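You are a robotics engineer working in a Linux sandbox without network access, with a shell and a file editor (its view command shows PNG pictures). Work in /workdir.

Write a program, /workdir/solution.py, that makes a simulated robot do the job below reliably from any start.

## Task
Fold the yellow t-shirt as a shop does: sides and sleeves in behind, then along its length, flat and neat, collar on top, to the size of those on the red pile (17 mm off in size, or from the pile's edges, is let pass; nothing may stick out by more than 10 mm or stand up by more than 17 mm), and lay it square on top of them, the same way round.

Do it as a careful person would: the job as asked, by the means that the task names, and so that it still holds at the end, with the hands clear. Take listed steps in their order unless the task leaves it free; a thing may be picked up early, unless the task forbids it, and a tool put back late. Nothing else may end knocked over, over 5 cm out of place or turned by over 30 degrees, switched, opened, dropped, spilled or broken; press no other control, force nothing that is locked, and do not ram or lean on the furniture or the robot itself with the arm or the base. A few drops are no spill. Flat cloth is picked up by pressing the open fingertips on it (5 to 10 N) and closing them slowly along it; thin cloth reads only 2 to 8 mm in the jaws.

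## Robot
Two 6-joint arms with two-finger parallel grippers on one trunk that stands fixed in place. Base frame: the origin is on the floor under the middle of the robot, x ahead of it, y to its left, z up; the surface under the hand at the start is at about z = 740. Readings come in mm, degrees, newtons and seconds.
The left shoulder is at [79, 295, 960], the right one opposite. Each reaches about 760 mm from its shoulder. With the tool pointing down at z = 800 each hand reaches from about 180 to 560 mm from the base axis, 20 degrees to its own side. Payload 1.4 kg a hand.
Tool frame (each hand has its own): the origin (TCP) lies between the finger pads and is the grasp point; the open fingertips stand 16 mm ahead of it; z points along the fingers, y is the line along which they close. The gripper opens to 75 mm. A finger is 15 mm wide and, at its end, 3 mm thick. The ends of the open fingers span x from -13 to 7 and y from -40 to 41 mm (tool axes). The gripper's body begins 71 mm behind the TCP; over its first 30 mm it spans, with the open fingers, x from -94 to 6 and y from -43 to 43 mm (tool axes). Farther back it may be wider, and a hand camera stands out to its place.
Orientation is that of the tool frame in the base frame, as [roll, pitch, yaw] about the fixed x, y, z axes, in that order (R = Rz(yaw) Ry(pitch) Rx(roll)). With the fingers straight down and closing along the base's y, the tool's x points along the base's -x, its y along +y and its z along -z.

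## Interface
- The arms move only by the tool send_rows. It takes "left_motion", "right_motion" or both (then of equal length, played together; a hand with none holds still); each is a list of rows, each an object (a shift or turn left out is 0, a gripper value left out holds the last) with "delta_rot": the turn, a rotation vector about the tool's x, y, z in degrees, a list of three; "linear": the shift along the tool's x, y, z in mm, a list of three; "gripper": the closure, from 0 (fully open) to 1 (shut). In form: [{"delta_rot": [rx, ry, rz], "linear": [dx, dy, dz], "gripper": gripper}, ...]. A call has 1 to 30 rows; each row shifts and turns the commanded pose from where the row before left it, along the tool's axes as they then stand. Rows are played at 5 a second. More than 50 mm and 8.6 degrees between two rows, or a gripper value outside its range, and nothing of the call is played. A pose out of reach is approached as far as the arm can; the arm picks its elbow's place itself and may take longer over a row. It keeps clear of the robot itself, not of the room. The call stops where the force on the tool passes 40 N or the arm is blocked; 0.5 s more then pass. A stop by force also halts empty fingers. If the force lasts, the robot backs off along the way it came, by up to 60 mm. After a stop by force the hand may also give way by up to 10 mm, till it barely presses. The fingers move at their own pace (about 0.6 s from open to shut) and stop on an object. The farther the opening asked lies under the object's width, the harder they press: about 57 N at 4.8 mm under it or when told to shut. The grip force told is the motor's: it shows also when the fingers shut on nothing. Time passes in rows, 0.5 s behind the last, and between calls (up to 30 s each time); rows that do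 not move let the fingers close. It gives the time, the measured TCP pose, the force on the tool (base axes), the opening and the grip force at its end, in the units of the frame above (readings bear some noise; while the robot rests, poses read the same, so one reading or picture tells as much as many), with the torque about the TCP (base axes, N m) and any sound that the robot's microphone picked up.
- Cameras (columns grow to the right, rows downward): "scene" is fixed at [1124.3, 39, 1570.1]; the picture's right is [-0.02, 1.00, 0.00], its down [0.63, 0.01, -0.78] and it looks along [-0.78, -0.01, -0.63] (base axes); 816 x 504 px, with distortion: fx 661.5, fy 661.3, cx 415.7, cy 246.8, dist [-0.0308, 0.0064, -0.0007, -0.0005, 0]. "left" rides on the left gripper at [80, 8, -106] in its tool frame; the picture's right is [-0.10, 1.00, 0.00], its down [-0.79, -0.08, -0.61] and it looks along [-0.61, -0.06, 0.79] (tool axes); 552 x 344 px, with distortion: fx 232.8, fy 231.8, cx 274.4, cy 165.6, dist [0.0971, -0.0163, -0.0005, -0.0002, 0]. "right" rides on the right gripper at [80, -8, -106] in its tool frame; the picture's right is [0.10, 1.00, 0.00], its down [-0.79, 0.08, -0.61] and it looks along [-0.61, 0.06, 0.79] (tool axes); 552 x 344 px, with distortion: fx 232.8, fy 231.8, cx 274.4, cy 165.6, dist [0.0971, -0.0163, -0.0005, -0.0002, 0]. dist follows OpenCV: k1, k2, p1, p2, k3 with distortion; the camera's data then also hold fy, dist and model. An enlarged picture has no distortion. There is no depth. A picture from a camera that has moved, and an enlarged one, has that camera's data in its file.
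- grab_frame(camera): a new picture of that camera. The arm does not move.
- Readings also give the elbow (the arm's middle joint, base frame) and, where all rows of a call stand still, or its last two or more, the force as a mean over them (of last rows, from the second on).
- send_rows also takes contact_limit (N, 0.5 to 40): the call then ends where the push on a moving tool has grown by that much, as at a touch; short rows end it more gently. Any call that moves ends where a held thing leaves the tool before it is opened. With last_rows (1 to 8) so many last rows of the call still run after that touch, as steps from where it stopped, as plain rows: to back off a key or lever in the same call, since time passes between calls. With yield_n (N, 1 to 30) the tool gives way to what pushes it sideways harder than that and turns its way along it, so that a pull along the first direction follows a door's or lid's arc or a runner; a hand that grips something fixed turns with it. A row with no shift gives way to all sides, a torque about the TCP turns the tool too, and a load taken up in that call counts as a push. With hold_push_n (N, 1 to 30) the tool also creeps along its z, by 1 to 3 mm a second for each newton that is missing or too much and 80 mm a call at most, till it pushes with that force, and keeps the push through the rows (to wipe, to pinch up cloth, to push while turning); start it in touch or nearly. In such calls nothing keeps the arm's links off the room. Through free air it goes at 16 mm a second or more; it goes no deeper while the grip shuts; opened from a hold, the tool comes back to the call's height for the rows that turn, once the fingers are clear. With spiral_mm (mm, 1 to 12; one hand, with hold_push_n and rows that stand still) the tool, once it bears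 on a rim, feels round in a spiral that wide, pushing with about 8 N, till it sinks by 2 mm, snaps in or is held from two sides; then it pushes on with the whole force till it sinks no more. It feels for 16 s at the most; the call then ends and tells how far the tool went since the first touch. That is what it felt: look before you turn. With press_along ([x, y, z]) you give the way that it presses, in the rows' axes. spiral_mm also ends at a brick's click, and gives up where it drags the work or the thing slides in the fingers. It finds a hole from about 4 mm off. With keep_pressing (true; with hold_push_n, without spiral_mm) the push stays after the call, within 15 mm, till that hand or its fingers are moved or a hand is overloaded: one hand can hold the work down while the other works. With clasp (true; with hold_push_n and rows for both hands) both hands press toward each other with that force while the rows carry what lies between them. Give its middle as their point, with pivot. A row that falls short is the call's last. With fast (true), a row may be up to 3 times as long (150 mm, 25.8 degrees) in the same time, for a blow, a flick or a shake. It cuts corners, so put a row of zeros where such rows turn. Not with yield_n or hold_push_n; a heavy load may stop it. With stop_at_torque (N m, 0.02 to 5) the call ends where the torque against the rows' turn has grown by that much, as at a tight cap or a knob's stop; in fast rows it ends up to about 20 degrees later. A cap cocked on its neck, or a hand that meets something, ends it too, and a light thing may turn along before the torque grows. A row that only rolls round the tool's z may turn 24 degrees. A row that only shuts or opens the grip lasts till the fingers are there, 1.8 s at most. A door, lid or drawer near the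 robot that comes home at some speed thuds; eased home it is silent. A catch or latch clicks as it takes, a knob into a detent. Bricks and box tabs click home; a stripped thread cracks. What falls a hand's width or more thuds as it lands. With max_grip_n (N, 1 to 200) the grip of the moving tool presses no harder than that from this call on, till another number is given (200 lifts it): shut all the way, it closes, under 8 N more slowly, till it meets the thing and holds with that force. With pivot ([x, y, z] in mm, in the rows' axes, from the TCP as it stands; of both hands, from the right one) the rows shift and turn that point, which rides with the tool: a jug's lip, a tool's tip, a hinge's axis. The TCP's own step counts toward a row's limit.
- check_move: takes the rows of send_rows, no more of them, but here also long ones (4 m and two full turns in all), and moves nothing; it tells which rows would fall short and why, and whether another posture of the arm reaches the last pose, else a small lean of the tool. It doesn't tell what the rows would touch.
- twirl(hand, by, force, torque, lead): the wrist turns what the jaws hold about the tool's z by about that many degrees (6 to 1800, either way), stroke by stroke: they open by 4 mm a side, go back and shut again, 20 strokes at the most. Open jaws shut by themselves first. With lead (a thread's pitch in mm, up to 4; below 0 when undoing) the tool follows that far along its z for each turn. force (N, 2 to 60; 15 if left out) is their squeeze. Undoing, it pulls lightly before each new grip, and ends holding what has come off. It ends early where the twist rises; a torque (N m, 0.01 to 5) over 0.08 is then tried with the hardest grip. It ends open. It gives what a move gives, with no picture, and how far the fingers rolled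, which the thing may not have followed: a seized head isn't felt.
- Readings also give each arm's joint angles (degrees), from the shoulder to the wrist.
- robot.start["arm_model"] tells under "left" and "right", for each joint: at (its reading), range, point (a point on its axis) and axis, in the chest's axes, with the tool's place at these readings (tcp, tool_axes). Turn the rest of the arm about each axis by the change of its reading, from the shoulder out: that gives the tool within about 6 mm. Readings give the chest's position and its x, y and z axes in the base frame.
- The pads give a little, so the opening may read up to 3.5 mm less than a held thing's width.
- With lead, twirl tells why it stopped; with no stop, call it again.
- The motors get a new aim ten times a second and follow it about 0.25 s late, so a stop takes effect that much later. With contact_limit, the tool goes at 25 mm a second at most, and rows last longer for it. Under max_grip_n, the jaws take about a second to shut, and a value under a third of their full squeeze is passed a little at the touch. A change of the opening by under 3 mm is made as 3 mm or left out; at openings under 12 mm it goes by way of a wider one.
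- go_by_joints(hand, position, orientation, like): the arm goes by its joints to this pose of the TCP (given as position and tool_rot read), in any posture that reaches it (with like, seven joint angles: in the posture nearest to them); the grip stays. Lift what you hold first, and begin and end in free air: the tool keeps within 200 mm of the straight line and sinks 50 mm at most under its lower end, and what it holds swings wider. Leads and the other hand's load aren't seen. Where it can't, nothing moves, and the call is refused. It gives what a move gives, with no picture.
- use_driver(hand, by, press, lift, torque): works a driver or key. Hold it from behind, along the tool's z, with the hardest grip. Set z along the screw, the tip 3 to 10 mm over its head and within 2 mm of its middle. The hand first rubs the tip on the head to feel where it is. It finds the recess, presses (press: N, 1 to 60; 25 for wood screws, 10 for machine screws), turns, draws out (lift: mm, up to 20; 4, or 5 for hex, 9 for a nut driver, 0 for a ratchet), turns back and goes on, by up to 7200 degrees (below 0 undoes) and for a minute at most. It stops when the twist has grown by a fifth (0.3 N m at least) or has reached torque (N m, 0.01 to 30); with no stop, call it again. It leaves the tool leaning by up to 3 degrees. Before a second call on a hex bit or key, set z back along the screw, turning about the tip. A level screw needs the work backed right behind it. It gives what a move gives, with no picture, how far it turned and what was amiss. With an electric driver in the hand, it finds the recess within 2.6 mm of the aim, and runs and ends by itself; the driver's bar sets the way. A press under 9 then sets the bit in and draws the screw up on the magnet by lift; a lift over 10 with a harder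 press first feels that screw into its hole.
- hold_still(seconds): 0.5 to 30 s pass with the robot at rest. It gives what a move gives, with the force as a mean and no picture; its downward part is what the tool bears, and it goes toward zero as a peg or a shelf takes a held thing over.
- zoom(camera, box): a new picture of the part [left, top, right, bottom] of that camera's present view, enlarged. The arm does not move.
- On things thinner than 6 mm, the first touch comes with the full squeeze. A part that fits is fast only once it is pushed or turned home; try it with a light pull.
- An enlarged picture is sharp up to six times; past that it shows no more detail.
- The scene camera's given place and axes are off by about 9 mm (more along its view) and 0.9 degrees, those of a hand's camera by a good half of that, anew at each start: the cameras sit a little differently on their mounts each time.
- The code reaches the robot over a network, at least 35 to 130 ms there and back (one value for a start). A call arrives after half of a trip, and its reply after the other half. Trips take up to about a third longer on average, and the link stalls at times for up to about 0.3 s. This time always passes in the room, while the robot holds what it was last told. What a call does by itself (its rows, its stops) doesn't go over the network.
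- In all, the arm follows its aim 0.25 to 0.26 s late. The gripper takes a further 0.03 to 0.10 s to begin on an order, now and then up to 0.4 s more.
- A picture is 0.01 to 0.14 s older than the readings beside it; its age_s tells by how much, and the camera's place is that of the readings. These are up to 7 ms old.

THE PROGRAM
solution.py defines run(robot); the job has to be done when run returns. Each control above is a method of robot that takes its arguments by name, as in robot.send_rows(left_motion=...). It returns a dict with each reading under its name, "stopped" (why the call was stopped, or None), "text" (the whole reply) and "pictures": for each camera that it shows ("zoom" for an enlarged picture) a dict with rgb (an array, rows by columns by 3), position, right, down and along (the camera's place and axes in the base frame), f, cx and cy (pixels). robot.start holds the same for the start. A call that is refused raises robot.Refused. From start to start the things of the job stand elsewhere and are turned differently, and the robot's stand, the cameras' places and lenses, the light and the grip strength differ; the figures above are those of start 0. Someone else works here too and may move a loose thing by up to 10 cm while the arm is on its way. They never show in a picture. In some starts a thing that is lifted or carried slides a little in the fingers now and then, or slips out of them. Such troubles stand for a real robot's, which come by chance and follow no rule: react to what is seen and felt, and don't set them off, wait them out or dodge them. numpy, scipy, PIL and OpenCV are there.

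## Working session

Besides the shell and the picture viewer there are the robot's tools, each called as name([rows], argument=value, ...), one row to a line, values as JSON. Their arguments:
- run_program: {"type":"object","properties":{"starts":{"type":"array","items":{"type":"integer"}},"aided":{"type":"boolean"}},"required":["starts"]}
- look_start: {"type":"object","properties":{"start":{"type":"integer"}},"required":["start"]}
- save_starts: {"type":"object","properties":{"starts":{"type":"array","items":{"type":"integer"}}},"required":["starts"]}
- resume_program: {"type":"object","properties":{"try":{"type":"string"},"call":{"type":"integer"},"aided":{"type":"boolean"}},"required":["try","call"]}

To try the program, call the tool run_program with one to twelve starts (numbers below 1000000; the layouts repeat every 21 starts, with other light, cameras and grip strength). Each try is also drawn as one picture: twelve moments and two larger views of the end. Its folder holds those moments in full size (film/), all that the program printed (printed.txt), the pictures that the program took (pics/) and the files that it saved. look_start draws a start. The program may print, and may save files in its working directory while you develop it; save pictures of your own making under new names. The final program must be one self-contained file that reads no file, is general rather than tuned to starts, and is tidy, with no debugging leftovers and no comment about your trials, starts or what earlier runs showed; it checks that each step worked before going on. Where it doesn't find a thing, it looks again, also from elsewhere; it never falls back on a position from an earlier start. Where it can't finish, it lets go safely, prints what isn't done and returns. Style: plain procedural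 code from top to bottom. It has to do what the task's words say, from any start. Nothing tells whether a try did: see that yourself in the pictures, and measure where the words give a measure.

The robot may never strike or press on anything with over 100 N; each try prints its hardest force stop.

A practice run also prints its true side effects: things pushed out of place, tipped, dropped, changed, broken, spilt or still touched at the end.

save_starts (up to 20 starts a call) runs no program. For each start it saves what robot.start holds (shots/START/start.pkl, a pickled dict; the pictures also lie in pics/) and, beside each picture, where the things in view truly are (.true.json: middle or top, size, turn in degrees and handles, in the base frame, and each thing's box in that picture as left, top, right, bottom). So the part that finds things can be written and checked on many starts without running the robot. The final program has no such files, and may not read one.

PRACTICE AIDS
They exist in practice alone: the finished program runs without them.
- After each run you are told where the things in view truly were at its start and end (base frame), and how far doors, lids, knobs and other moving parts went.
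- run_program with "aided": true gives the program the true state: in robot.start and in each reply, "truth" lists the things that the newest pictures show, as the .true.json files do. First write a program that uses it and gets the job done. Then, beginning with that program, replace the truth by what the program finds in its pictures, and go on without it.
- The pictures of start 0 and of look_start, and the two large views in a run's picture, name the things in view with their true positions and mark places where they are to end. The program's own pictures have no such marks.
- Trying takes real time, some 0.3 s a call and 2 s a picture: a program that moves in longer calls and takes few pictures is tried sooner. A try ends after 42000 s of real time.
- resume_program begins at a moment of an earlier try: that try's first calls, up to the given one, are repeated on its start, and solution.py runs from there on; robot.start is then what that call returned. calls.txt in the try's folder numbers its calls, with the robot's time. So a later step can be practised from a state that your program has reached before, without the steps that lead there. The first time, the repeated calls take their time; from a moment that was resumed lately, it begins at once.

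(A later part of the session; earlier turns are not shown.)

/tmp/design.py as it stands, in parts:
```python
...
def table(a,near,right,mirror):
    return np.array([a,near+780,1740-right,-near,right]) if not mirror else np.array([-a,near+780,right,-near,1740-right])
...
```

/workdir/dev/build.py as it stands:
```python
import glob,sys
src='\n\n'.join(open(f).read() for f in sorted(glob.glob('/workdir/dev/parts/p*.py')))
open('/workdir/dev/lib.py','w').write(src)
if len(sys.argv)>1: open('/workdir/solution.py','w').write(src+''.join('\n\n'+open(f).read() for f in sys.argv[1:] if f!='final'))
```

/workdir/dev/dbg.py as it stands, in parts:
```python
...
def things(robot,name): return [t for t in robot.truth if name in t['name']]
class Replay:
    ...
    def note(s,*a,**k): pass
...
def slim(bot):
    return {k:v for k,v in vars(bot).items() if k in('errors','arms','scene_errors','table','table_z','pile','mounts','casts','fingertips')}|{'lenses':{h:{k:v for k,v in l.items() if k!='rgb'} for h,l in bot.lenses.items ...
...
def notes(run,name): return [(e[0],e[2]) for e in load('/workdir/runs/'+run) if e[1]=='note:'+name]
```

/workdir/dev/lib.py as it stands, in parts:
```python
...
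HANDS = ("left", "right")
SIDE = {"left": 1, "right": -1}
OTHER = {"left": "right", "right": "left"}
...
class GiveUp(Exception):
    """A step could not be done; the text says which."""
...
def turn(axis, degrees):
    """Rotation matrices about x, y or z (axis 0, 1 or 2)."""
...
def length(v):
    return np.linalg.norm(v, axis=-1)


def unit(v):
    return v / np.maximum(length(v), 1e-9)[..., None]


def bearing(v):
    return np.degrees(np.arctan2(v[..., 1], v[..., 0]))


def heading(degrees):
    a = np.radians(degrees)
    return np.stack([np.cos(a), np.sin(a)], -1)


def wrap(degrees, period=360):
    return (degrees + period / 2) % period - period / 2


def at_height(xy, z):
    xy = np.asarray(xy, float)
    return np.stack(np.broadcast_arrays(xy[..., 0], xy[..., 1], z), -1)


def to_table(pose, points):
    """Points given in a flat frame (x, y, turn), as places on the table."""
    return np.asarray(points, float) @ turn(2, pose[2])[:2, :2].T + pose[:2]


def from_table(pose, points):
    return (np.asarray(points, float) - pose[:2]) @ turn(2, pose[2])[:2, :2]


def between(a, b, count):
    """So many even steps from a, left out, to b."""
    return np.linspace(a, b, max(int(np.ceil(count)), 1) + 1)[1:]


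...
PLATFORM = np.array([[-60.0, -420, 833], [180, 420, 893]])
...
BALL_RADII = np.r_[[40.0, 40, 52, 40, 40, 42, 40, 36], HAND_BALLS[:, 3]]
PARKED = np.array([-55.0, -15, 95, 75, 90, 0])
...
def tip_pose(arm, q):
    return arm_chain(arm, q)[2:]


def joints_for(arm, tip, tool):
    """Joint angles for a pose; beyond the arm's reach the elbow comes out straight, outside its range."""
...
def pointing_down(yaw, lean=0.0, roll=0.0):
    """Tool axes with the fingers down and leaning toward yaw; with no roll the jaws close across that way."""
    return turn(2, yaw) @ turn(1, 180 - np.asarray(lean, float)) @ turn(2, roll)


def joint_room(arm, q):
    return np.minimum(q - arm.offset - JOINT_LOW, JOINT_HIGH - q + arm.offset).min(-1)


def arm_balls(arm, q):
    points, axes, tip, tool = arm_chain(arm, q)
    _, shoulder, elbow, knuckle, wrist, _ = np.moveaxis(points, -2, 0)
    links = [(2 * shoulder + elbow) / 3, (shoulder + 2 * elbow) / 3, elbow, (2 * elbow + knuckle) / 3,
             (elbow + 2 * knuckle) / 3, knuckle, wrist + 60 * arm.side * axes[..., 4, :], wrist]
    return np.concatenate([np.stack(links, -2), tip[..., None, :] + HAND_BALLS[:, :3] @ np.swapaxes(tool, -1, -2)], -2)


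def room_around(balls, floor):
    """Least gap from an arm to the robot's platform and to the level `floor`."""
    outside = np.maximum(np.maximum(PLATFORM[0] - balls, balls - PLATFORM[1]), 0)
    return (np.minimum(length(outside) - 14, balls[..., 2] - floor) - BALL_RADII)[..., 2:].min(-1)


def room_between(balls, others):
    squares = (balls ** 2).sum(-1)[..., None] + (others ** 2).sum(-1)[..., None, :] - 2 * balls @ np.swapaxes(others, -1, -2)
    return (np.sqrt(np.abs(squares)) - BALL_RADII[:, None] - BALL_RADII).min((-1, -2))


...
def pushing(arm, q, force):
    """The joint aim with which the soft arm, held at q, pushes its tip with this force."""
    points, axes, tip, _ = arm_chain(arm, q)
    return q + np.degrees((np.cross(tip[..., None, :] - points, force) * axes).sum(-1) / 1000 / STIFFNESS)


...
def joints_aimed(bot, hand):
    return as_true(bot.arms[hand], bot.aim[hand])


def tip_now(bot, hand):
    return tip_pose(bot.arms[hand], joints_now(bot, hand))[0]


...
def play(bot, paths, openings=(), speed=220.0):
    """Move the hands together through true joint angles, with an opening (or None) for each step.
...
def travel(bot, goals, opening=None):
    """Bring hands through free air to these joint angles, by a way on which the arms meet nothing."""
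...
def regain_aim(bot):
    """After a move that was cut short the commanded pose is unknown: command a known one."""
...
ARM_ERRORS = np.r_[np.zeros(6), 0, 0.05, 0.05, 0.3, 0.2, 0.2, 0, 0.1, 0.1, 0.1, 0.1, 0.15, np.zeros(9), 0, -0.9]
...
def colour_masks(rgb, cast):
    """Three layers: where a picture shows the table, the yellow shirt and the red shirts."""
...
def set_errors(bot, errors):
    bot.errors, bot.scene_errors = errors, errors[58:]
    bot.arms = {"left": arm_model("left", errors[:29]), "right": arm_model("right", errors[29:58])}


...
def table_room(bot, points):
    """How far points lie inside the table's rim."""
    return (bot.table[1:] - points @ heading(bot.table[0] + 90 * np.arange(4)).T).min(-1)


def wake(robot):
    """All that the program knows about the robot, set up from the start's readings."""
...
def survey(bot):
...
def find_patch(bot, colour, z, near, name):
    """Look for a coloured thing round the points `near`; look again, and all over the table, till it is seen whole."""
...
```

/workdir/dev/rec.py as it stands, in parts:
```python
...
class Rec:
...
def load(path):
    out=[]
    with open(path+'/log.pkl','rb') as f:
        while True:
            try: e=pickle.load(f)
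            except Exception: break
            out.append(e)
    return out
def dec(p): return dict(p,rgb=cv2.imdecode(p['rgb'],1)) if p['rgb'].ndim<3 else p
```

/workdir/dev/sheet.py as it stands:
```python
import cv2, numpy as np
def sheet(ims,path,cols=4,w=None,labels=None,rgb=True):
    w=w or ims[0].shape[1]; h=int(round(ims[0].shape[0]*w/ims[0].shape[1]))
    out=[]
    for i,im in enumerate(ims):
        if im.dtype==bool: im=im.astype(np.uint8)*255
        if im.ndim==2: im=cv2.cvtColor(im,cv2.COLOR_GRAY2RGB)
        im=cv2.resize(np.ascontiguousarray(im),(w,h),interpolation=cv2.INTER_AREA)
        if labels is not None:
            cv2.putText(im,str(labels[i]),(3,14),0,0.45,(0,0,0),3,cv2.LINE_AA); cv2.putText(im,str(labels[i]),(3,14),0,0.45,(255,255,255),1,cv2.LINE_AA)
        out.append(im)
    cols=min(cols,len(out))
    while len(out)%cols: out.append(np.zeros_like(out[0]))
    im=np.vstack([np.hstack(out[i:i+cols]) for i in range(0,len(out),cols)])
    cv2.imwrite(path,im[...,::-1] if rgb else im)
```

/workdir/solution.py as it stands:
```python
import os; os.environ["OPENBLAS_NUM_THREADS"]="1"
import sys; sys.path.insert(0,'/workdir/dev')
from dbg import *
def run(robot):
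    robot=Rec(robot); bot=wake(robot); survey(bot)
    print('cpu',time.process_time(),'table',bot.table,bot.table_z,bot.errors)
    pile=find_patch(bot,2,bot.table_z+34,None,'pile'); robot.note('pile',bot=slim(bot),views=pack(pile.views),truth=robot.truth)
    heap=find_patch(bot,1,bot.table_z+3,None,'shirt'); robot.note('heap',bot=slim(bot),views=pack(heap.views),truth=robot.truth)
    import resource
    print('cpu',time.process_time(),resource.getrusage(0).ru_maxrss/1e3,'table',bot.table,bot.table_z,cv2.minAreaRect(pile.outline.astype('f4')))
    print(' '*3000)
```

```bash
cd /workdir/dev; cat > parts/p3_hands.py <<'E'
# ---------------------------------------------------------------- handling cloth

PINCH = SimpleNamespace(opening=36.0, force=7.0, inset=18.0)
PINCH_LEANS = np.array([-30.0, -15, 0, 10, 20, 28, 35, 40, 44])
# Ways to hold a hand that carries cloth: its lean away from the shoulder, its lean sideways and its roll.
STANCES = np.array(list(itertools.product(range(-30, 121, 15), range(-40, 41, 20), range(-120, 121, 15))), float)
UNFIT = 100.0                                            # the strain of a posture that can't be taken


def off_box(points, low, high):
    """Distance from points to a box, below 0 inside."""
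    outside = np.maximum(low - points, points - high)
    return length(np.maximum(outside, 0)) + np.minimum(outside.max(-1), 0)


def off_pile(bot, points):
    return off_box(from_table(bot.pile.pose, points), -bot.pile.size / 2, bot.pile.size / 2)


def off_platform(points):
    return off_box(points, PLATFORM[0, :2], PLATFORM[1, :2])


def lying_room(bot, points):
    """How far points lie inside the part of the table that is free and can be seen."""
    return np.minimum(np.minimum(table_room(bot, points) + 10, off_pile(bot, points) - 10), off_platform(points) + 20)


def pinching_room(bot, hand, points):
    """How far points lie inside the part of the table where a hand can pinch."""
    radius = length(points - bot.arms[hand].root[:2])
    return np.min([662 - radius, off_platform(points) - 40, table_room(bot, points) - 20, off_pile(bot, points) - 35], 0)


def lifting_room(bot, hand, tips):
    return np.minimum(765 - length(tips - bot.arms[hand].root), length(tips[..., :2] - bot.arms[hand].root[:2]) - 190)


def strain(bot, hand, q, others=None):
    """How ill postures suit an arm, by the room left to its joints and around its links."""
    arm = bot.arms[hand]
    balls = arm_balls(arm, q)
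    gap = room_around(balls, np.where(off_pile(bot, balls[..., :2]) < BALL_RADII, bot.pile.top, bot.table_z))
    if others is not None:
        gap = np.minimum(gap, room_between(balls, others))
    room = joint_room(arm, q)
    return 3 * np.exp(-np.maximum(room, 0) / 7) + 3 * np.exp(-np.maximum(gap, 0) / 15) + UNFIT * ((room < 2) | (gap < 7))


def pinch_posture(bot, hand, point, jaws, slack, others=None):
    """The best posture with both fingertips on the table at a point, and its strain.

    The jaws should close along the bearing `jaws`; to miss that by `slack` degrees counts as a strain of 1.
    """
    miss, lean = (x.ravel() for x in np.meshgrid(np.arange(0, 360, 10.0), PINCH_LEANS))
    tips = at_height(point, bot.table_z + 7 * np.abs(np.sin(np.radians(lean))))
    q = joints_for(bot.arms[hand], tips, pointing_down(jaws + 90 + miss, lean))
    cost = strain(bot, hand, q, others) + (wrap(miss, 180) / slack) ** 2 + 0.5 * (lean / 40) ** 2 + 0.3 * (q[:, 5] / 90) ** 2
    return q[cost.argmin()], cost.min()


def stance_tools(arm, tips, stances):
    lean, sideways, roll = np.moveaxis(stances, -1, 0)
    return turn(2, bearing(tips - arm.root)) @ (turn(1, 180 - lean) @ turn(0, sideways) @ turn(2, roll))


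def turn_about_vertical(tools, first):
    m = tools @ first.T
    return np.degrees(np.arctan2(m[..., 1, 0] - m[..., 0, 1], m[..., 0, 0] + m[..., 1, 1]))


def plan_carry(bot, hand, start, tips, turns, slack, others=None):
    """Postures that take a hand from `start` through these places of its tip, and their worst strain.

    The hand keeps its fingers down as far as it can, and turns about the vertical by `turns`, to within `slack`.
    """
    arm = bot.arms[hand]
    tools = stance_tools(arm, tips[:, None], STANCES)
    q = joints_for(arm, tips[:, None], tools)
    strains = strain(bot, hand, q, None if others is None else others[:, None])
    costs = (strains + 0.5 * (1 + tools[..., 2, 2])
             + (wrap(turn_about_vertical(tools, tip_pose(arm, start)[1]) - np.reshape(turns, (-1, 1))) / slack) ** 2)
    kept = np.argsort(costs, 1)[:, :250]
    total, last, links = np.zeros(1), start[None], []
    for postures, cost, keep in zip(q, costs, kept):
        steps = total + (((postures[keep, None] - last) / 30) ** 2).sum(-1)
        links.append(steps.argmin(1))
        total, last = steps.min(1) + cost[keep], postures[keep]
    chosen = [total.argmin()]
    for link in links[:0:-1]:
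        chosen.insert(0, link[chosen[0]])
    stances = STANCES[kept[np.arange(len(tips)), chosen]]
    rough, smooth = (joints_for(arm, tips, stance_tools(arm, tips, s))
                     for s in (stances, ndimage.gaussian_filter1d(stances, 0.8, axis=0, mode="nearest")))
    path = np.where(strain(bot, hand, smooth, others)[:, None] < UNFIT, smooth, rough)
    return path, strain(bot, hand, path, others).max()


def plan_move(bot, grips, tracks, turns, slack):
    """Postures to pinch at `grips` (point, bearing of the jaws, its slack) and to carry along `tracks`, for one or two hands."""
    best = None
    for order in itertools.permutations(grips):
        move = SimpleNamespace(starts={}, paths={}, strain=0)
        idle = OTHER[order[0]]
        others = None if idle in grips else np.repeat(arm_balls(bot.arms[idle], PARKED)[None], len(tracks[order[0]]) + 1, 0)
        for hand in order:
            move.starts[hand], first = pinch_posture(bot, hand, *grips[hand], None if others is None else others[0])
            move.paths[hand], worst = plan_carry(bot, hand, move.starts[hand], tracks[hand], turns, slack,
                                                 None if others is None else others[1:])
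            move.strain += first + worst
            others = arm_balls(bot.arms[hand], np.vstack([move.starts[hand], move.paths[hand]]))
        if best is None or move.strain < best.strain:
            best = move
        if best.strain < 6:
            break
    return best


def backed_off(bot, hand, q, height):
    """The posture q with the hand raised, and drawn back along its fingers as far as the arm needs."""
    arm = bot.arms[hand]
    tip, tool = tip_pose(arm, q)
    share = np.linspace(0, 1, 5)[:, None]
    options = joints_for(arm, tip + height * ((1 - share) * [0, 0, 1] + share * tool[:, 2] / min(tool[2, 2], -0.6)), tool)
    return options[np.argmin(strain(bot, hand, options) + share[:, 0])]


def holding(bot, hand):
    return 0.8 < bot.reply[hand + "_gripper_width"] < 25


def pinch(bot, postures):
    """Press the open fingertips on the cloth and close them slowly. Tells whether all hands hold cloth."""
    travel(bot, {hand: backed_off(bot, hand, postures[hand], 130) if hand in postures else PARKED for hand in HANDS}, PINCH.opening)
    regain_aim(bot)
    openings = [None] * 4 + list(np.linspace(PINCH.opening, 13, 4)[1:]) + [0, None]
    forces = PINCH.force + 0.15 * np.arange(-3, 4)
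    paths = {hand: [backed_off(bot, hand, q, 30), backed_off(bot, hand, q, 4)]
             + [pushing(bot.arms[hand], q, [0, 0, -force]) for force in forces] for hand, q in postures.items()}
    return play(bot, paths, openings, np.r_[260, [130] * 8]) and all(holding(bot, hand) for hand in postures)


def let_go(bot, hands):
    """Open the fingers and lift the hands off the cloth."""
    postures = {hand: joints_aimed(bot, hand) for hand in hands}
    play(bot, {hand: [backed_off(bot, hand, q, height) for height in (0.5, 1, 25, 80, 160)] for hand, q in postures.items()},
         [PINCH.opening], np.array([150, 150, 150, 300, 450]))


def carry_out(bot, move, speed):
    """Pinch, carry and let go. Tells whether the cloth stayed in the fingers all the way."""
    done = pinch(bot, move.starts) and play(bot, move.paths, speed=speed) and all(holding(bot, hand) for hand in move.paths)
    let_go(bot, move.paths)
    return done
E
cat > parts/p4_spread.py <<'E'
# ---------------------------------------------------------------- spreading the shirt

LONGEST_HANG = 600.0


def find_pile(bot):
    seen = find_patch(bot, 2, bot.table_z + 33, None, "red pile")
    centre, size, angle = cv2.minAreaRect(seen.outline.astype(np.float32))
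    bot.pile = SimpleNamespace(pose=np.r_[centre, angle], size=np.array(size), top=bot.table_z + 42)


def find_shirt(bot, near=None):
    return find_patch(bot, 1, bot.table_z + 3, near, "yellow shirt")


def grip_at_tip(shirt, tip):
    """Where to pinch a tip of the outline, and the bearing from the tip into the cloth."""
    inward = unit(shirt.points[length(shirt.points - tip) < 40].mean(0) - tip)
    return tip + PINCH.inset * inward, bearing(inward)


def sharpest_tip(shirt):
    """The point of the outline that stands out most."""
    cloth_around = np.array([len(x) for x in cKDTree(shirt.points).query_ball_point(shirt.outline, 45)])
    return shirt.outline[cloth_around.argmin()]


def farthest_tip(shirt, start):
    return shirt.outline[length(shirt.outline - start).argmax()]


def all_lays(bot):
    """Places on the table, each with every way to head for it: x, y and bearing."""
    lays = np.mgrid[0:860:25, -850:851:25, 0:360:7.5].reshape(3, -1).T
    return lays[table_room(bot, lays[:, :2]) > 0]


def placed(lays, points):
    """Points given in the frames of many lays, as places on the table."""
    points = np.asarray(points, float)
    along = heading(lays[:, None, 2])
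    return lays[:, None, :2] + along * points[:, :1] + along[..., ::-1] * [-1, 1] * points[:, 1:]


def ease(*rooms):
    """One figure for several margins, each given for a few points: the less, the easier."""
    return sum(np.exp(-np.maximum(room, -150) / 25).reshape(len(room), -1).sum(1) for room in rooms)


def lift_and_lay(bot, first, lay, hang, run):
    """Places and bearings through which the middle of what is held goes up and is then drawn out toward `lay`."""
    top = lay[:2] - run * heading(lay[2])
    share = np.linspace(0, 1, 7)[1:, None]
    up = at_height(first + (top - first) * share ** 1.3, bot.table_z + hang * (1 - (1 - share[:, 0]) ** 1.3))
    down = between(up[-1], at_height(lay[:2], bot.table_z + 12), 7)
    return np.vstack([at_height(first, bot.table_z + 30), up, down]), np.r_[0, share[:, 0], np.ones(7)]


def draw_out(bot, shirt, tip):
    """Lift the shirt by a tip and lay it out in a line, so that its lowest point trails. Gives the lay."""
    point, inward = grip_at_tip(shirt, tip)
    lays, run = all_lays(bot), LONGEST_HANG + 20
    lying = placed(lays, [[-x, y] for x in (120, 300, 480) for y in (-100, 100)])
    top = placed(lays, [[-run, 0]])[:, 0]
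    options = []
    for hand in HANDS:
        cost = ease(lying_room(bot, lying), pinching_room(bot, hand, lays[:, :2]),
                    pinching_room(bot, OTHER[hand], placed(lays, [[60 - LONGEST_HANG, 0], [-LONGEST_HANG, 0]])),
                    lifting_room(bot, hand, at_height(top, bot.table_z + LONGEST_HANG + 20)))
        cost += length(top - shirt.points.mean(0)) / 1000 + ease(pinching_room(bot, hand, point[None]))
        options += [(cost[i], hand, lays[i]) for i in np.argsort(cost)[:3]]
    for cost, hand, lay in sorted(options, key=lambda option: option[0]):
        track, _ = lift_and_lay(bot, point, lay, LONGEST_HANG + 20, run)
        move = plan_move(bot, {hand: (point, inward + PINCH.across, 60)}, {hand: track}, np.zeros(len(track)), 1000)
        if move.strain < UNFIT:
            print("draw_out", hand, point, lay, cost, move.strain)
            return carry_out(bot, move, np.r_[150, [480] * 6, [380] * 5, 260, 260]), lay, lying[(lays == lay).all(1)][0]
    raise GiveUp("the shirt lies out of reach")


def spread_between(bot, shirt, tips, span, hang, lying, wanted):
    """Lift the shirt by two tips, stretch it and lay it out behind the hands.

    `lying` are points of the cloth in the frame of the lay, and `wanted` gives the further cost of each lay.
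    """
    grips = [grip_at_tip(shirt, tip) for tip in tips]
    lays, run = all_lays(bot), hang + 30
    lays = lays[lying_room(bot, placed(lays, lying)).min(1) > -60]
    common = ease(lying_room(bot, placed(lays, lying))) + wanted(lays)
    options = []
    for (left, right), side in itertools.product((grips, grips[::-1]), (1, -1)):
        swing = wrap(lays[:, 2] + 90 * side - bearing(left[0] - right[0]))
        cost = common + (swing / 150) ** 2
        for hand, grip in zip(HANDS, (left, right)):
            end, top = np.moveaxis(placed(lays, [[x, SIDE[hand] * side * span / 2] for x in (0, -run)]), 1, 0)
            cost = cost + ease(pinching_room(bot, hand, grip[0][None]), pinching_room(bot, hand, end) + 30, off_platform(top) - 10,
                               lifting_room(bot, hand, at_height(top, bot.table_z + hang + 20)))
        cost += 1000 * (np.abs(wrap(lays[:, 2] + 90 * side - 90)) > 80)
        options += [(cost[i], left, right, lays[i], swing[i]) for i in np.argsort(cost)[:3]]
    for cost, left, right, lay, swing in sorted(options, key=lambda option: option[0])[:6]:
        middles, share = lift_and_lay(bot, (left[0] + right[0]) / 2, lay, hang + 20, run)
        halves = at_height(heading(bearing(left[0] - right[0]) + swing * share)
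                           * (span * share + length(left[0] - right[0]) * (1 - share))[:, None] / 2, 0)
        move = plan_move(bot, {"left": (left[0], left[1] + PINCH.across, 60), "right": (right[0], right[1] + PINCH.across, 60)},
                         {"left": middles + halves, "right": middles - halves}, swing * share, 70)
        if move.strain < UNFIT:
            print("spread_between", left, right, lay, span, cost, move.strain)
            return carry_out(bot, move, np.r_[150, [380] * 6, [330] * 5, 200, 200]), lay, to_table(lay, lying)
    raise GiveUp("no way was found to lift the shirt with both hands")
E
python3 build.py; cat > /tmp/f.py <<'E'
from dbg import *
import lib,time
LAY={0:([45.3,944.7,957,-157,765],627,-184),1:([0,989,1163,-206,560],493,-376),3:([-45,1038,1372,-256,362],268,-499),4:([0,1041,1266,-256,461],441,-298),5:([0,990,1015,-206,717],522,-508),
11:([45,996,1011,-209,712],720,-101),13:([-45,1039,1265,-258,467],116,-514),14:([45,1091,1200,-306,515],614,161),16:([45,1040,1205,-256,513],543,71),17:([45,1045,1158,-256,567],646,93),19:([-45,1040,1279,-257,463],209,-594),20:([0,1092,1013,-306,716],469,-533)}
PINCH.across=0
lib.carry_out=lambda *a:True
for s,(t,x,y) in LAY.items():
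    bot=SimpleNamespace(table=np.array(t,float),table_z=740.,pile=SimpleNamespace(pose=np.array([x,y,t[0]],float),size=np.array([229.,189]),top=782.)); set_errors(bot,np.r_[ARM_ERRORS,ARM_ERRORS,np.zeros(6)])
    k=notes(f'006_start{s}','heap') ; 
    tr=[x for e in load(f'/workdir/runs/006_start{s}') for x in e[3].get('truth',[]) if 'yellow' in x['name']][0]
    c=np.array(tr['centre'][:2]); P=np.mgrid[-100:100:2,-100:100:2].reshape(2,-1).T; P=P[length(P)<100]+c
    print('---',s,c); t0=time.process_time()
    try:
        _,lay,_=draw_out(bot,SimpleNamespace(points=P),c+95*unit(np.array(tr['own_corners'][2][:2])-c))
        P=to_table(lay,np.mgrid[-590:10:2,-30:30:2].reshape(2,-1).T)
        def wanted(lays):
            c=0
            for sg in (1,-1):
                B,D=np.moveaxis(placed(lays,[[0,sg*280],[-345,-sg*85]]),1,0)
                c=c+np.minimum(*[ease(pinching_room(bot,h,B),pinching_room(bot,OTHER[h],D)) for h in HANDS])
            return c/2
        _,lay,_=spread_between(bot,SimpleNamespace(points=P),to_table(lay,[[10,0],[-590,0]]),570,360,[[0,290],[0,-290],[-360,85],[-360,-85],[-180,190],[-180,-190]],wanted)
        for sg in (1,-1):
            tips=to_table(lay,[[0,sg*290],[-360,-sg*85]]); P=to_table(lay,np.mgrid[-350:0:2,-280:280:2].reshape(2,-1).T)
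            try: spread_between(bot,SimpleNamespace(points=P),tips,500,400,[[0,260],[0,-260],[-400,160],[-400,-160],[-200,160],[-200,-160]],lambda l:0)
            except GiveUp as e: print(e)
    except GiveUp as e: print(e)
    print('cpu %.1f'%(time.process_time()-t0))
E
./py /tmp/f.py
```

```text
--- 0 [426.  78.]
draw_out left [473.6  17.5] [350.  675.   97.5] 0.06553695889892536 0.6120651656940052
spread_between (array([351.8, 667.2]), np.float64(-80.18280038727457)) (array([425.5, 108. ]), np.float64(94.88191367793527)) [625. 300.   0.] 570 1.2416290657382913 1.2046904323306147
spread_between (array([614.6, 575.3]), np.float64(-125.17763566901417)) (array([283., 215.]), np.float64(0.0)) [275.  300.  172.5] 500 0.900422225567995 2.720381232568611
spread_between (array([283., 385.]), np.float64(0.0)) (array([614.1,  24.3]), np.float64(127.13446951294814)) [275.  300.  172.5] 500 1.2272747808669533 2.1220672985356686
cpu 1.9
--- 1 [508. -76.]
draw_out left [ 512.  -152.9] [475. 575.  90.] 0.49282748315764446 1.551210764202749
spread_between (array([475.7, 567. ]), np.float64(-87.6828003872745)) (array([475.8,   3. ]), np.float64(87.50477152105128)) [275.  25. 180.] 570 0.42698630197193255 1.2533658727626469
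spread_between (array([617., 110.]), np.float64(179.99999999999991)) (array([ 285.4, -250.3]), np.float64(54.822364330985735)) [275.  50. 180.] 500 0.4636836971845775 2.844471046930402
spread_between (array([285.9, 300.7]), np.float64(-52.865530487051885)) (array([617., -60.]), np.float64(179.99999999999991)) [275.  50. 180.] 500 0.5173217121542942 2.395887628825187
cpu 2.2
--- 3 [ 465. -296.]
draw_out right [ 423.8 -361.1] [ 575.  -575.   277.5] 0.6928964514356322 0.41422594729194845
spread_between (array([499.5,  -8. ]), np.float64(-85.11808632206474)) (array([ 573.2, -567.2]), np.float64(99.81719961272515)) [ 650. -200.    0.] 570 1.156844687875516 1.5377602666043022
spread_between (array([639.6,  75.3]), np.float64(-125.1776356690142)) (array([ 308., -285.]), np.float64(0.0)) [ 275. -425.  195.] 500 2.775030519562517 3.0705666401712994
spread_between (array([ 308., -115.]), np.float64(0.0)) (array([ 639.1, -475.7]), np.float64(127.13446951294812)) [ 275. -425.  195.] 500 2.829363721858414 2.571094732842349
cpu 1.6
--- 4 [561.  57.]
draw_out left [570.6 -19.4] [475. 625.  90.] 0.24916229037711476 0.8330972033574061
spread_between (array([475.7, 617. ]), np.float64(-87.6828003872745)) (array([475.8,  53. ]), np.float64(87.50477152105128)) [675. 125.   0.] 570 0.86735976355925 1.2554124545003673
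spread_between (array([664.6, 400.3]), np.float64(-125.17763566901417)) (array([333.,  40.]), np.float64(0.0)) [300. 125. 180.] 500 1.0416456480367435 1.6093425173965914
spread_between (array([333., 210.]), np.float64(0.0)) (array([ 664.1, -150.7]), np.float64(127.13446951294817)) [300. 125. 180.] 500 1.1056331921280025 1.9648519603142753
cpu 1.8
--- 5 [ 461. -253.]
draw_out right [ 460.2 -330. ] [ 675.  -325.   307.5] 0.8324895374012997 0.4403229477514373
spread_between (array([326.2, 128.3]), np.float64(-54.96862398339662)) (array([ 669.6, -319.1]), np.float64(129.66755431919879)) [300.   0. 180.] 570 0.5521564559452852 1.7979176421981835
spread_between (array([642.,  85.]), np.float64(179.99999999999991)) (array([ 310.4, -275.3]), np.float64(54.822364330985735)) [300.   0. 180.] 500 0.5218395743321451 2.6158540616677497
spread_between (array([310.9, 275.7]), np.float64(-52.86553048705179)) (array([642., -85.]), np.float64(179.99999999999991)) [300.   0. 180.] 500 0.5208961686673069 2.6757562352587962
cpu 2.3
--- 11 [414. 140.]
draw_out left [488.4 120. ] [400. 700.  90.] 0.10848565904145245 0.5537487029044198
spread_between (array([400.7, 692. ]), np.float64(-87.6828003872745)) (array([400.8, 128. ]), np.float64(87.5047715210513)) [600. 300.   0.] 570 1.18942640472281 1.377545479636718
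spread_between (array([589.6, 575.3]), np.float64(-125.17763566901417)) (array([258., 215.]), np.float64(0.0)) [250.  375.  172.5] 500 1.3235715869207638 3.270504495420053
spread_between (array([258., 385.]), np.float64(0.0)) (array([589.1,  24.3]), np.float64(127.13446951294814)) [250.  375.  172.5] 500 1.4972635696038579 3.37525812092088
cpu 1.8
--- 13 [ 377. -372.]
draw_out right [ 318.  -421.4] [ 475.  -700.   277.5] 0.4699204251046953 0.37775445970468
spread_between (array([ 399.5, -133. ]), np.float64(-85.11808632206458)) (array([ 473.2, -692.2]), np.float64(99.81719961272492)) [ 625. -250.    0.] 570 0.8287698929833187 2.222219256168513
spread_between (array([614.6,  25.3]), np.float64(-125.1776356690142)) (array([ 283., -335.]), np.float64(0.0)) [ 675.  -225.     7.5] 500 1.838731248948902 1.7195333810968068
spread_between (array([ 283., -165.]), np.float64(0.0)) (array([ 614.1, -525.7]), np.float64(127.13446951294812)) [ 675.  -225.     7.5] 500 1.8128534060664672 1.9088690724920678
cpu 1.7
--- 14 [329. 418.]
draw_out left [404.6 403.5] [300.  750.   97.5] 0.6186983140486748 0.4703651792362479
spread_between (array([301.8, 742.2]), np.float64(-80.18280038727421)) (array([375.5, 183. ]), np.float64(94.88191367793566)) [650. 250.   0.] 570 2.0545478968242787 1.8013444117339947
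spread_between (array([639.6, 525.3]), np.float64(-125.17763566901417)) (array([308., 165.]), np.float64(0.0)) [400. 525. 345.] 500 3.017305624864256 3.9562006617517333
spread_between (array([308., 335.]), np.float64(0.0)) (array([639.1, -25.7]), np.float64(127.13446951294814)) [400. 525. 345.] 500 2.691272019668436 3.527970606367804
cpu 1.6
--- 16 [333. 381.]
draw_out left [409.6 373. ] [350. 775.  90.] 0.45310756850431966 0.5332251469801361
spread_between (array([350.7, 767. ]), np.float64(-87.6828003872745)) (array([350.8, 203. ]), np.float64(87.5047715210513)) [625.  175.  352.5] 570 3.376486855467258 2.620369053886261
spread_between (array([650.6, 449.3]), np.float64(-132.8160916927181)) (array([274.8, 135.4]), np.float64(-7.500000000000194)) [375. 525. 345.] 500 2.0556965207852165 3.2884141002499847
spread_between (array([297. , 303.9]), np.float64(-7.499999999999894)) (array([578.2, -96.9]), np.float64(119.63446951294785)) [375. 525. 345.] 500 2.0354706557305375 3.0552384500053353
cpu 1.6
--- 17 [367. 345.]
draw_out left [442.5 329.7] [375. 725.  90.] 0.35384068993444595 0.5478393159390604
spread_between (array([375.7, 717. ]), np.float64(-87.6828003872745)) (array([375.8, 153. ]), np.float64(87.5047715210513)) [650.  175.  352.5] 570 1.5678066655530563 1.5401615212532191
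spread_between (array([675.6, 449.3]), np.float64(-132.8160916927181)) (array([299.8, 135.4]), np.float64(-7.500000000000212)) [375. 525. 345.] 500 1.965070736870572 3.6427800028290473
spread_between (array([322. , 303.9]), np.float64(-7.499999999999894)) (array([603.2, -96.9]), np.float64(119.63446951294785)) [375. 525. 345.] 500 1.9676277320940363 3.072392941268661
cpu 1.7
--- 19 [ 371. -346.]
draw_out right [ 308.6 -391.1] [ 500. -625.  270.] 0.5252152339108203 0.4439800950841588
spread_between (array([499.2, -53. ]), np.float64(-92.49522847894872)) (array([ 499.3, -617. ]), np.float64(92.3171996127255)) [ 625. -250.    0.] 570 0.8061144515740823 1.5290064941883985
spread_between (array([614.6,  25.3]), np.float64(-125.1776356690142)) (array([ 283., -335.]), np.float64(0.0)) [ 675.  -225.     7.5] 500 1.8373261907811576 1.7195333810968068
spread_between (array([ 283., -165.]), np.float64(0.0)) (array([ 614.1, -525.7]), np.float64(127.13446951294812)) [ 675.  -225.     7.5] 500 1.8031372426603687 1.9088690724920678
cpu 1.7
--- 20 [ 606. -170.]
draw_out right [ 629.4 -243.4] [ 675.  -425.   292.5] 0.8246598755336538 0.9938659577247037
spread_between (array([455.3, 103.2]), np.float64(-70.11808632206434)) (array([ 671.3, -417.9]), np.float64(114.79248905483777)) [700.   0.   0.] 570 1.7594295030759717 1.7307203603763663
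spread_between (array([689.6, 275.3]), np.float64(-125.17763566901417)) (array([358., -85.]), np.float64(0.0)) [350.   0. 180.] 500 2.1512435029791437 1.9785525097012633
spread_between (array([358.,  85.]), np.float64(0.0)) (array([ 689.1, -275.7]), np.float64(127.13446951294812)) [350.   0. 180.] 500 2.1453315914881106 2.105821240625727
cpu 2.1
```

```bash
cd /workdir; cat >> dev/dbg.py <<'E'
def start_no():
    import os; return int(os.getcwd().split('start')[-1].split('_')[0])
def keep(robot,bot,name,shirt,**k):
    robot.note('look',what=name,bot=slim(bot),views=[{a:b for a,b in vars(v).items() if a not in('masks','rgb')} for v in shirt.views],outline=shirt.outline,truth=robot.truth,**k)
    y=things(robot,'yellow')
    print('LOOK',name,'area',len(shirt.points)*4,y[0] if y else None,flush=True)
def looks(run):
    """(name,bot,views,note) for each kept look; pictures are matched by camera place."""
    L=load('/workdir/runs/'+run); pics={}; out=[]
    for n,name,k,d in L:
        for c,p in d.get('pictures',{}).items(): pics[c,tuple(np.array(p['position'],float))]=p
        if name=='note:look':
            bot=SimpleNamespace(**k['bot']); views=[]
            for x in k['views']:
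                v=SimpleNamespace(**x); v.rgb=dec(pics.get((v.camera,tuple(v.told[0]))))['rgb']; v.masks=colour_masks(v.rgb,bot.casts[v.camera]); views.append(v)
            out.append((k['what'],bot,views,dict(k,n=n)))
    return out
E
cat > /tmp/x1.py <<'E'
import os; os.environ["OPENBLAS_NUM_THREADS"]="1"
import sys; sys.path.insert(0,'/workdir/dev')
from dbg import *
import lib
VAR={1:(36,18,0,7,'s'),2:(36,18,90,7,'s'),4:(36,18,0,7,'h'),5:(36,18,90,7,'h'),6:(50,20,0,7,'s'),7:(50,25,90,7,'h'),8:(28,14,0,7,'s'),9:(28,16,90,7,'s'),10:(44,28,0,9,'h'),12:(44,14,0,9,'s'),15:(44,20,90,10,'s'),18:(36,24,0,10,'h')}
def run(robot):
    robot=Rec(robot); bot=wake(robot); survey(bot); t0=time.time()
    PINCH.opening,PINCH.inset,PINCH.across,PINCH.force,final=VAR[start_no()]
    def carry_out(bot,move,speed):
        ok=pinch(bot,move.starts)
        for h in move.paths: robot.grab_frame(camera=h); print('  pinch',h,'want',tip_pose(bot.arms[h],move.starts[h])[0],'got',tip_now(bot,h),move.starts[h])
        if ok:
            ok=play(bot,{h:p[:7] for h,p in move.paths.items()},speed=speed[:7]); robot.grab_frame(camera='scene')
            print('  top',[tip_now(bot,h) for h in move.paths],things(robot,'yellow'))
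        if ok:
            ok=play(bot,{h:p[7:] for h,p in move.paths.items()},speed=speed[7:]) and all(holding(bot,h) for h in move.paths)
            for h in move.paths: robot.grab_frame(camera=h); print('  laid',h,tip_now(bot,h))
        let_go(bot,move.paths); print('  carried',ok)
        return ok
    lib.carry_out=carry_out
    find_pile(bot); print('table',bot.table,bot.pile)
    shirt=find_shirt(bot); keep(robot,bot,'heap',shirt)
    stage=0; tip=sharpest_tip(shirt); fails=0
    while stage<4 and fails<3 and time.time()-t0<2700:
        if stage<2: ok,lay,near=draw_out(bot,shirt,tip)
        elif stage==2:
            def wanted(lays):
                c=0
                for sg in (1,-1):
                    B,D=np.moveaxis(placed(lays,[[0,sg*280],[-345,-sg*85]]),1,0)
                    c=c+np.minimum(*[ease(pinching_room(bot,h,B),pinching_room(bot,OTHER[h],D)) for h in HANDS])
                return c/2
            ok,lay,near=spread_between(bot,shirt,tips,length(tips[0]-tips[1])-2*PINCH.inset+40,360,[[0,290],[0,-290],[-360,85],[-360,-85],[-180,190],[-180,-190]],wanted)
        else:
            ok,lay,near=spread_between(bot,shirt,tips,span,hang,[[0,span/2],[0,-span/2],[-hang,200],[-hang,-200],[-200,160],[-200,-160]],lambda l:0)
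        shirt=find_shirt(bot,np.vstack([near,lay[:2]]) if ok else None); keep(robot,bot,f'stage{stage} {ok}',shirt,lay=lay)
        if not ok:
            fails+=1
            if stage<2: tip=shirt.outline[length(shirt.outline-tip).argmin()] if stage else sharpest_tip(shirt)
            else: tips=[shirt.outline[length(shirt.outline-t).argmin()] for t in tips]
            continue
        stage+=1; tip=farthest_tip(shirt,lay[:2])
        if stage==2: tips=[farthest_tip(shirt,tip),tip]
        if stage==3:
            o=from_table(lay,shirt.outline); D=o[:,0].argmin(); B=(-np.sign(o[D,1])*o[:,1]+0.3*o[:,0]).argmax()
            tips=[shirt.outline[B],shirt.outline[D]]; hang=400
            y=things(robot,'yellow')
            if final=='h' and y:
                tips=[np.array(c[:2]) for c in y[0]['own_corners'][:2]]; hang=450
            span=length(tips[0]-tips[1])-2*PINCH.inset+35
    print('cpu',time.process_time()); print(' '*3000)
E
cp /tmp/x1.py solution.py; cp /tmp/x1.py dev/x1.py; rm -rf runs/004* runs/005*; df -h /workdir | tail -1
```

```text
/dev/vda        252G  2.6G   79G   4% /
```

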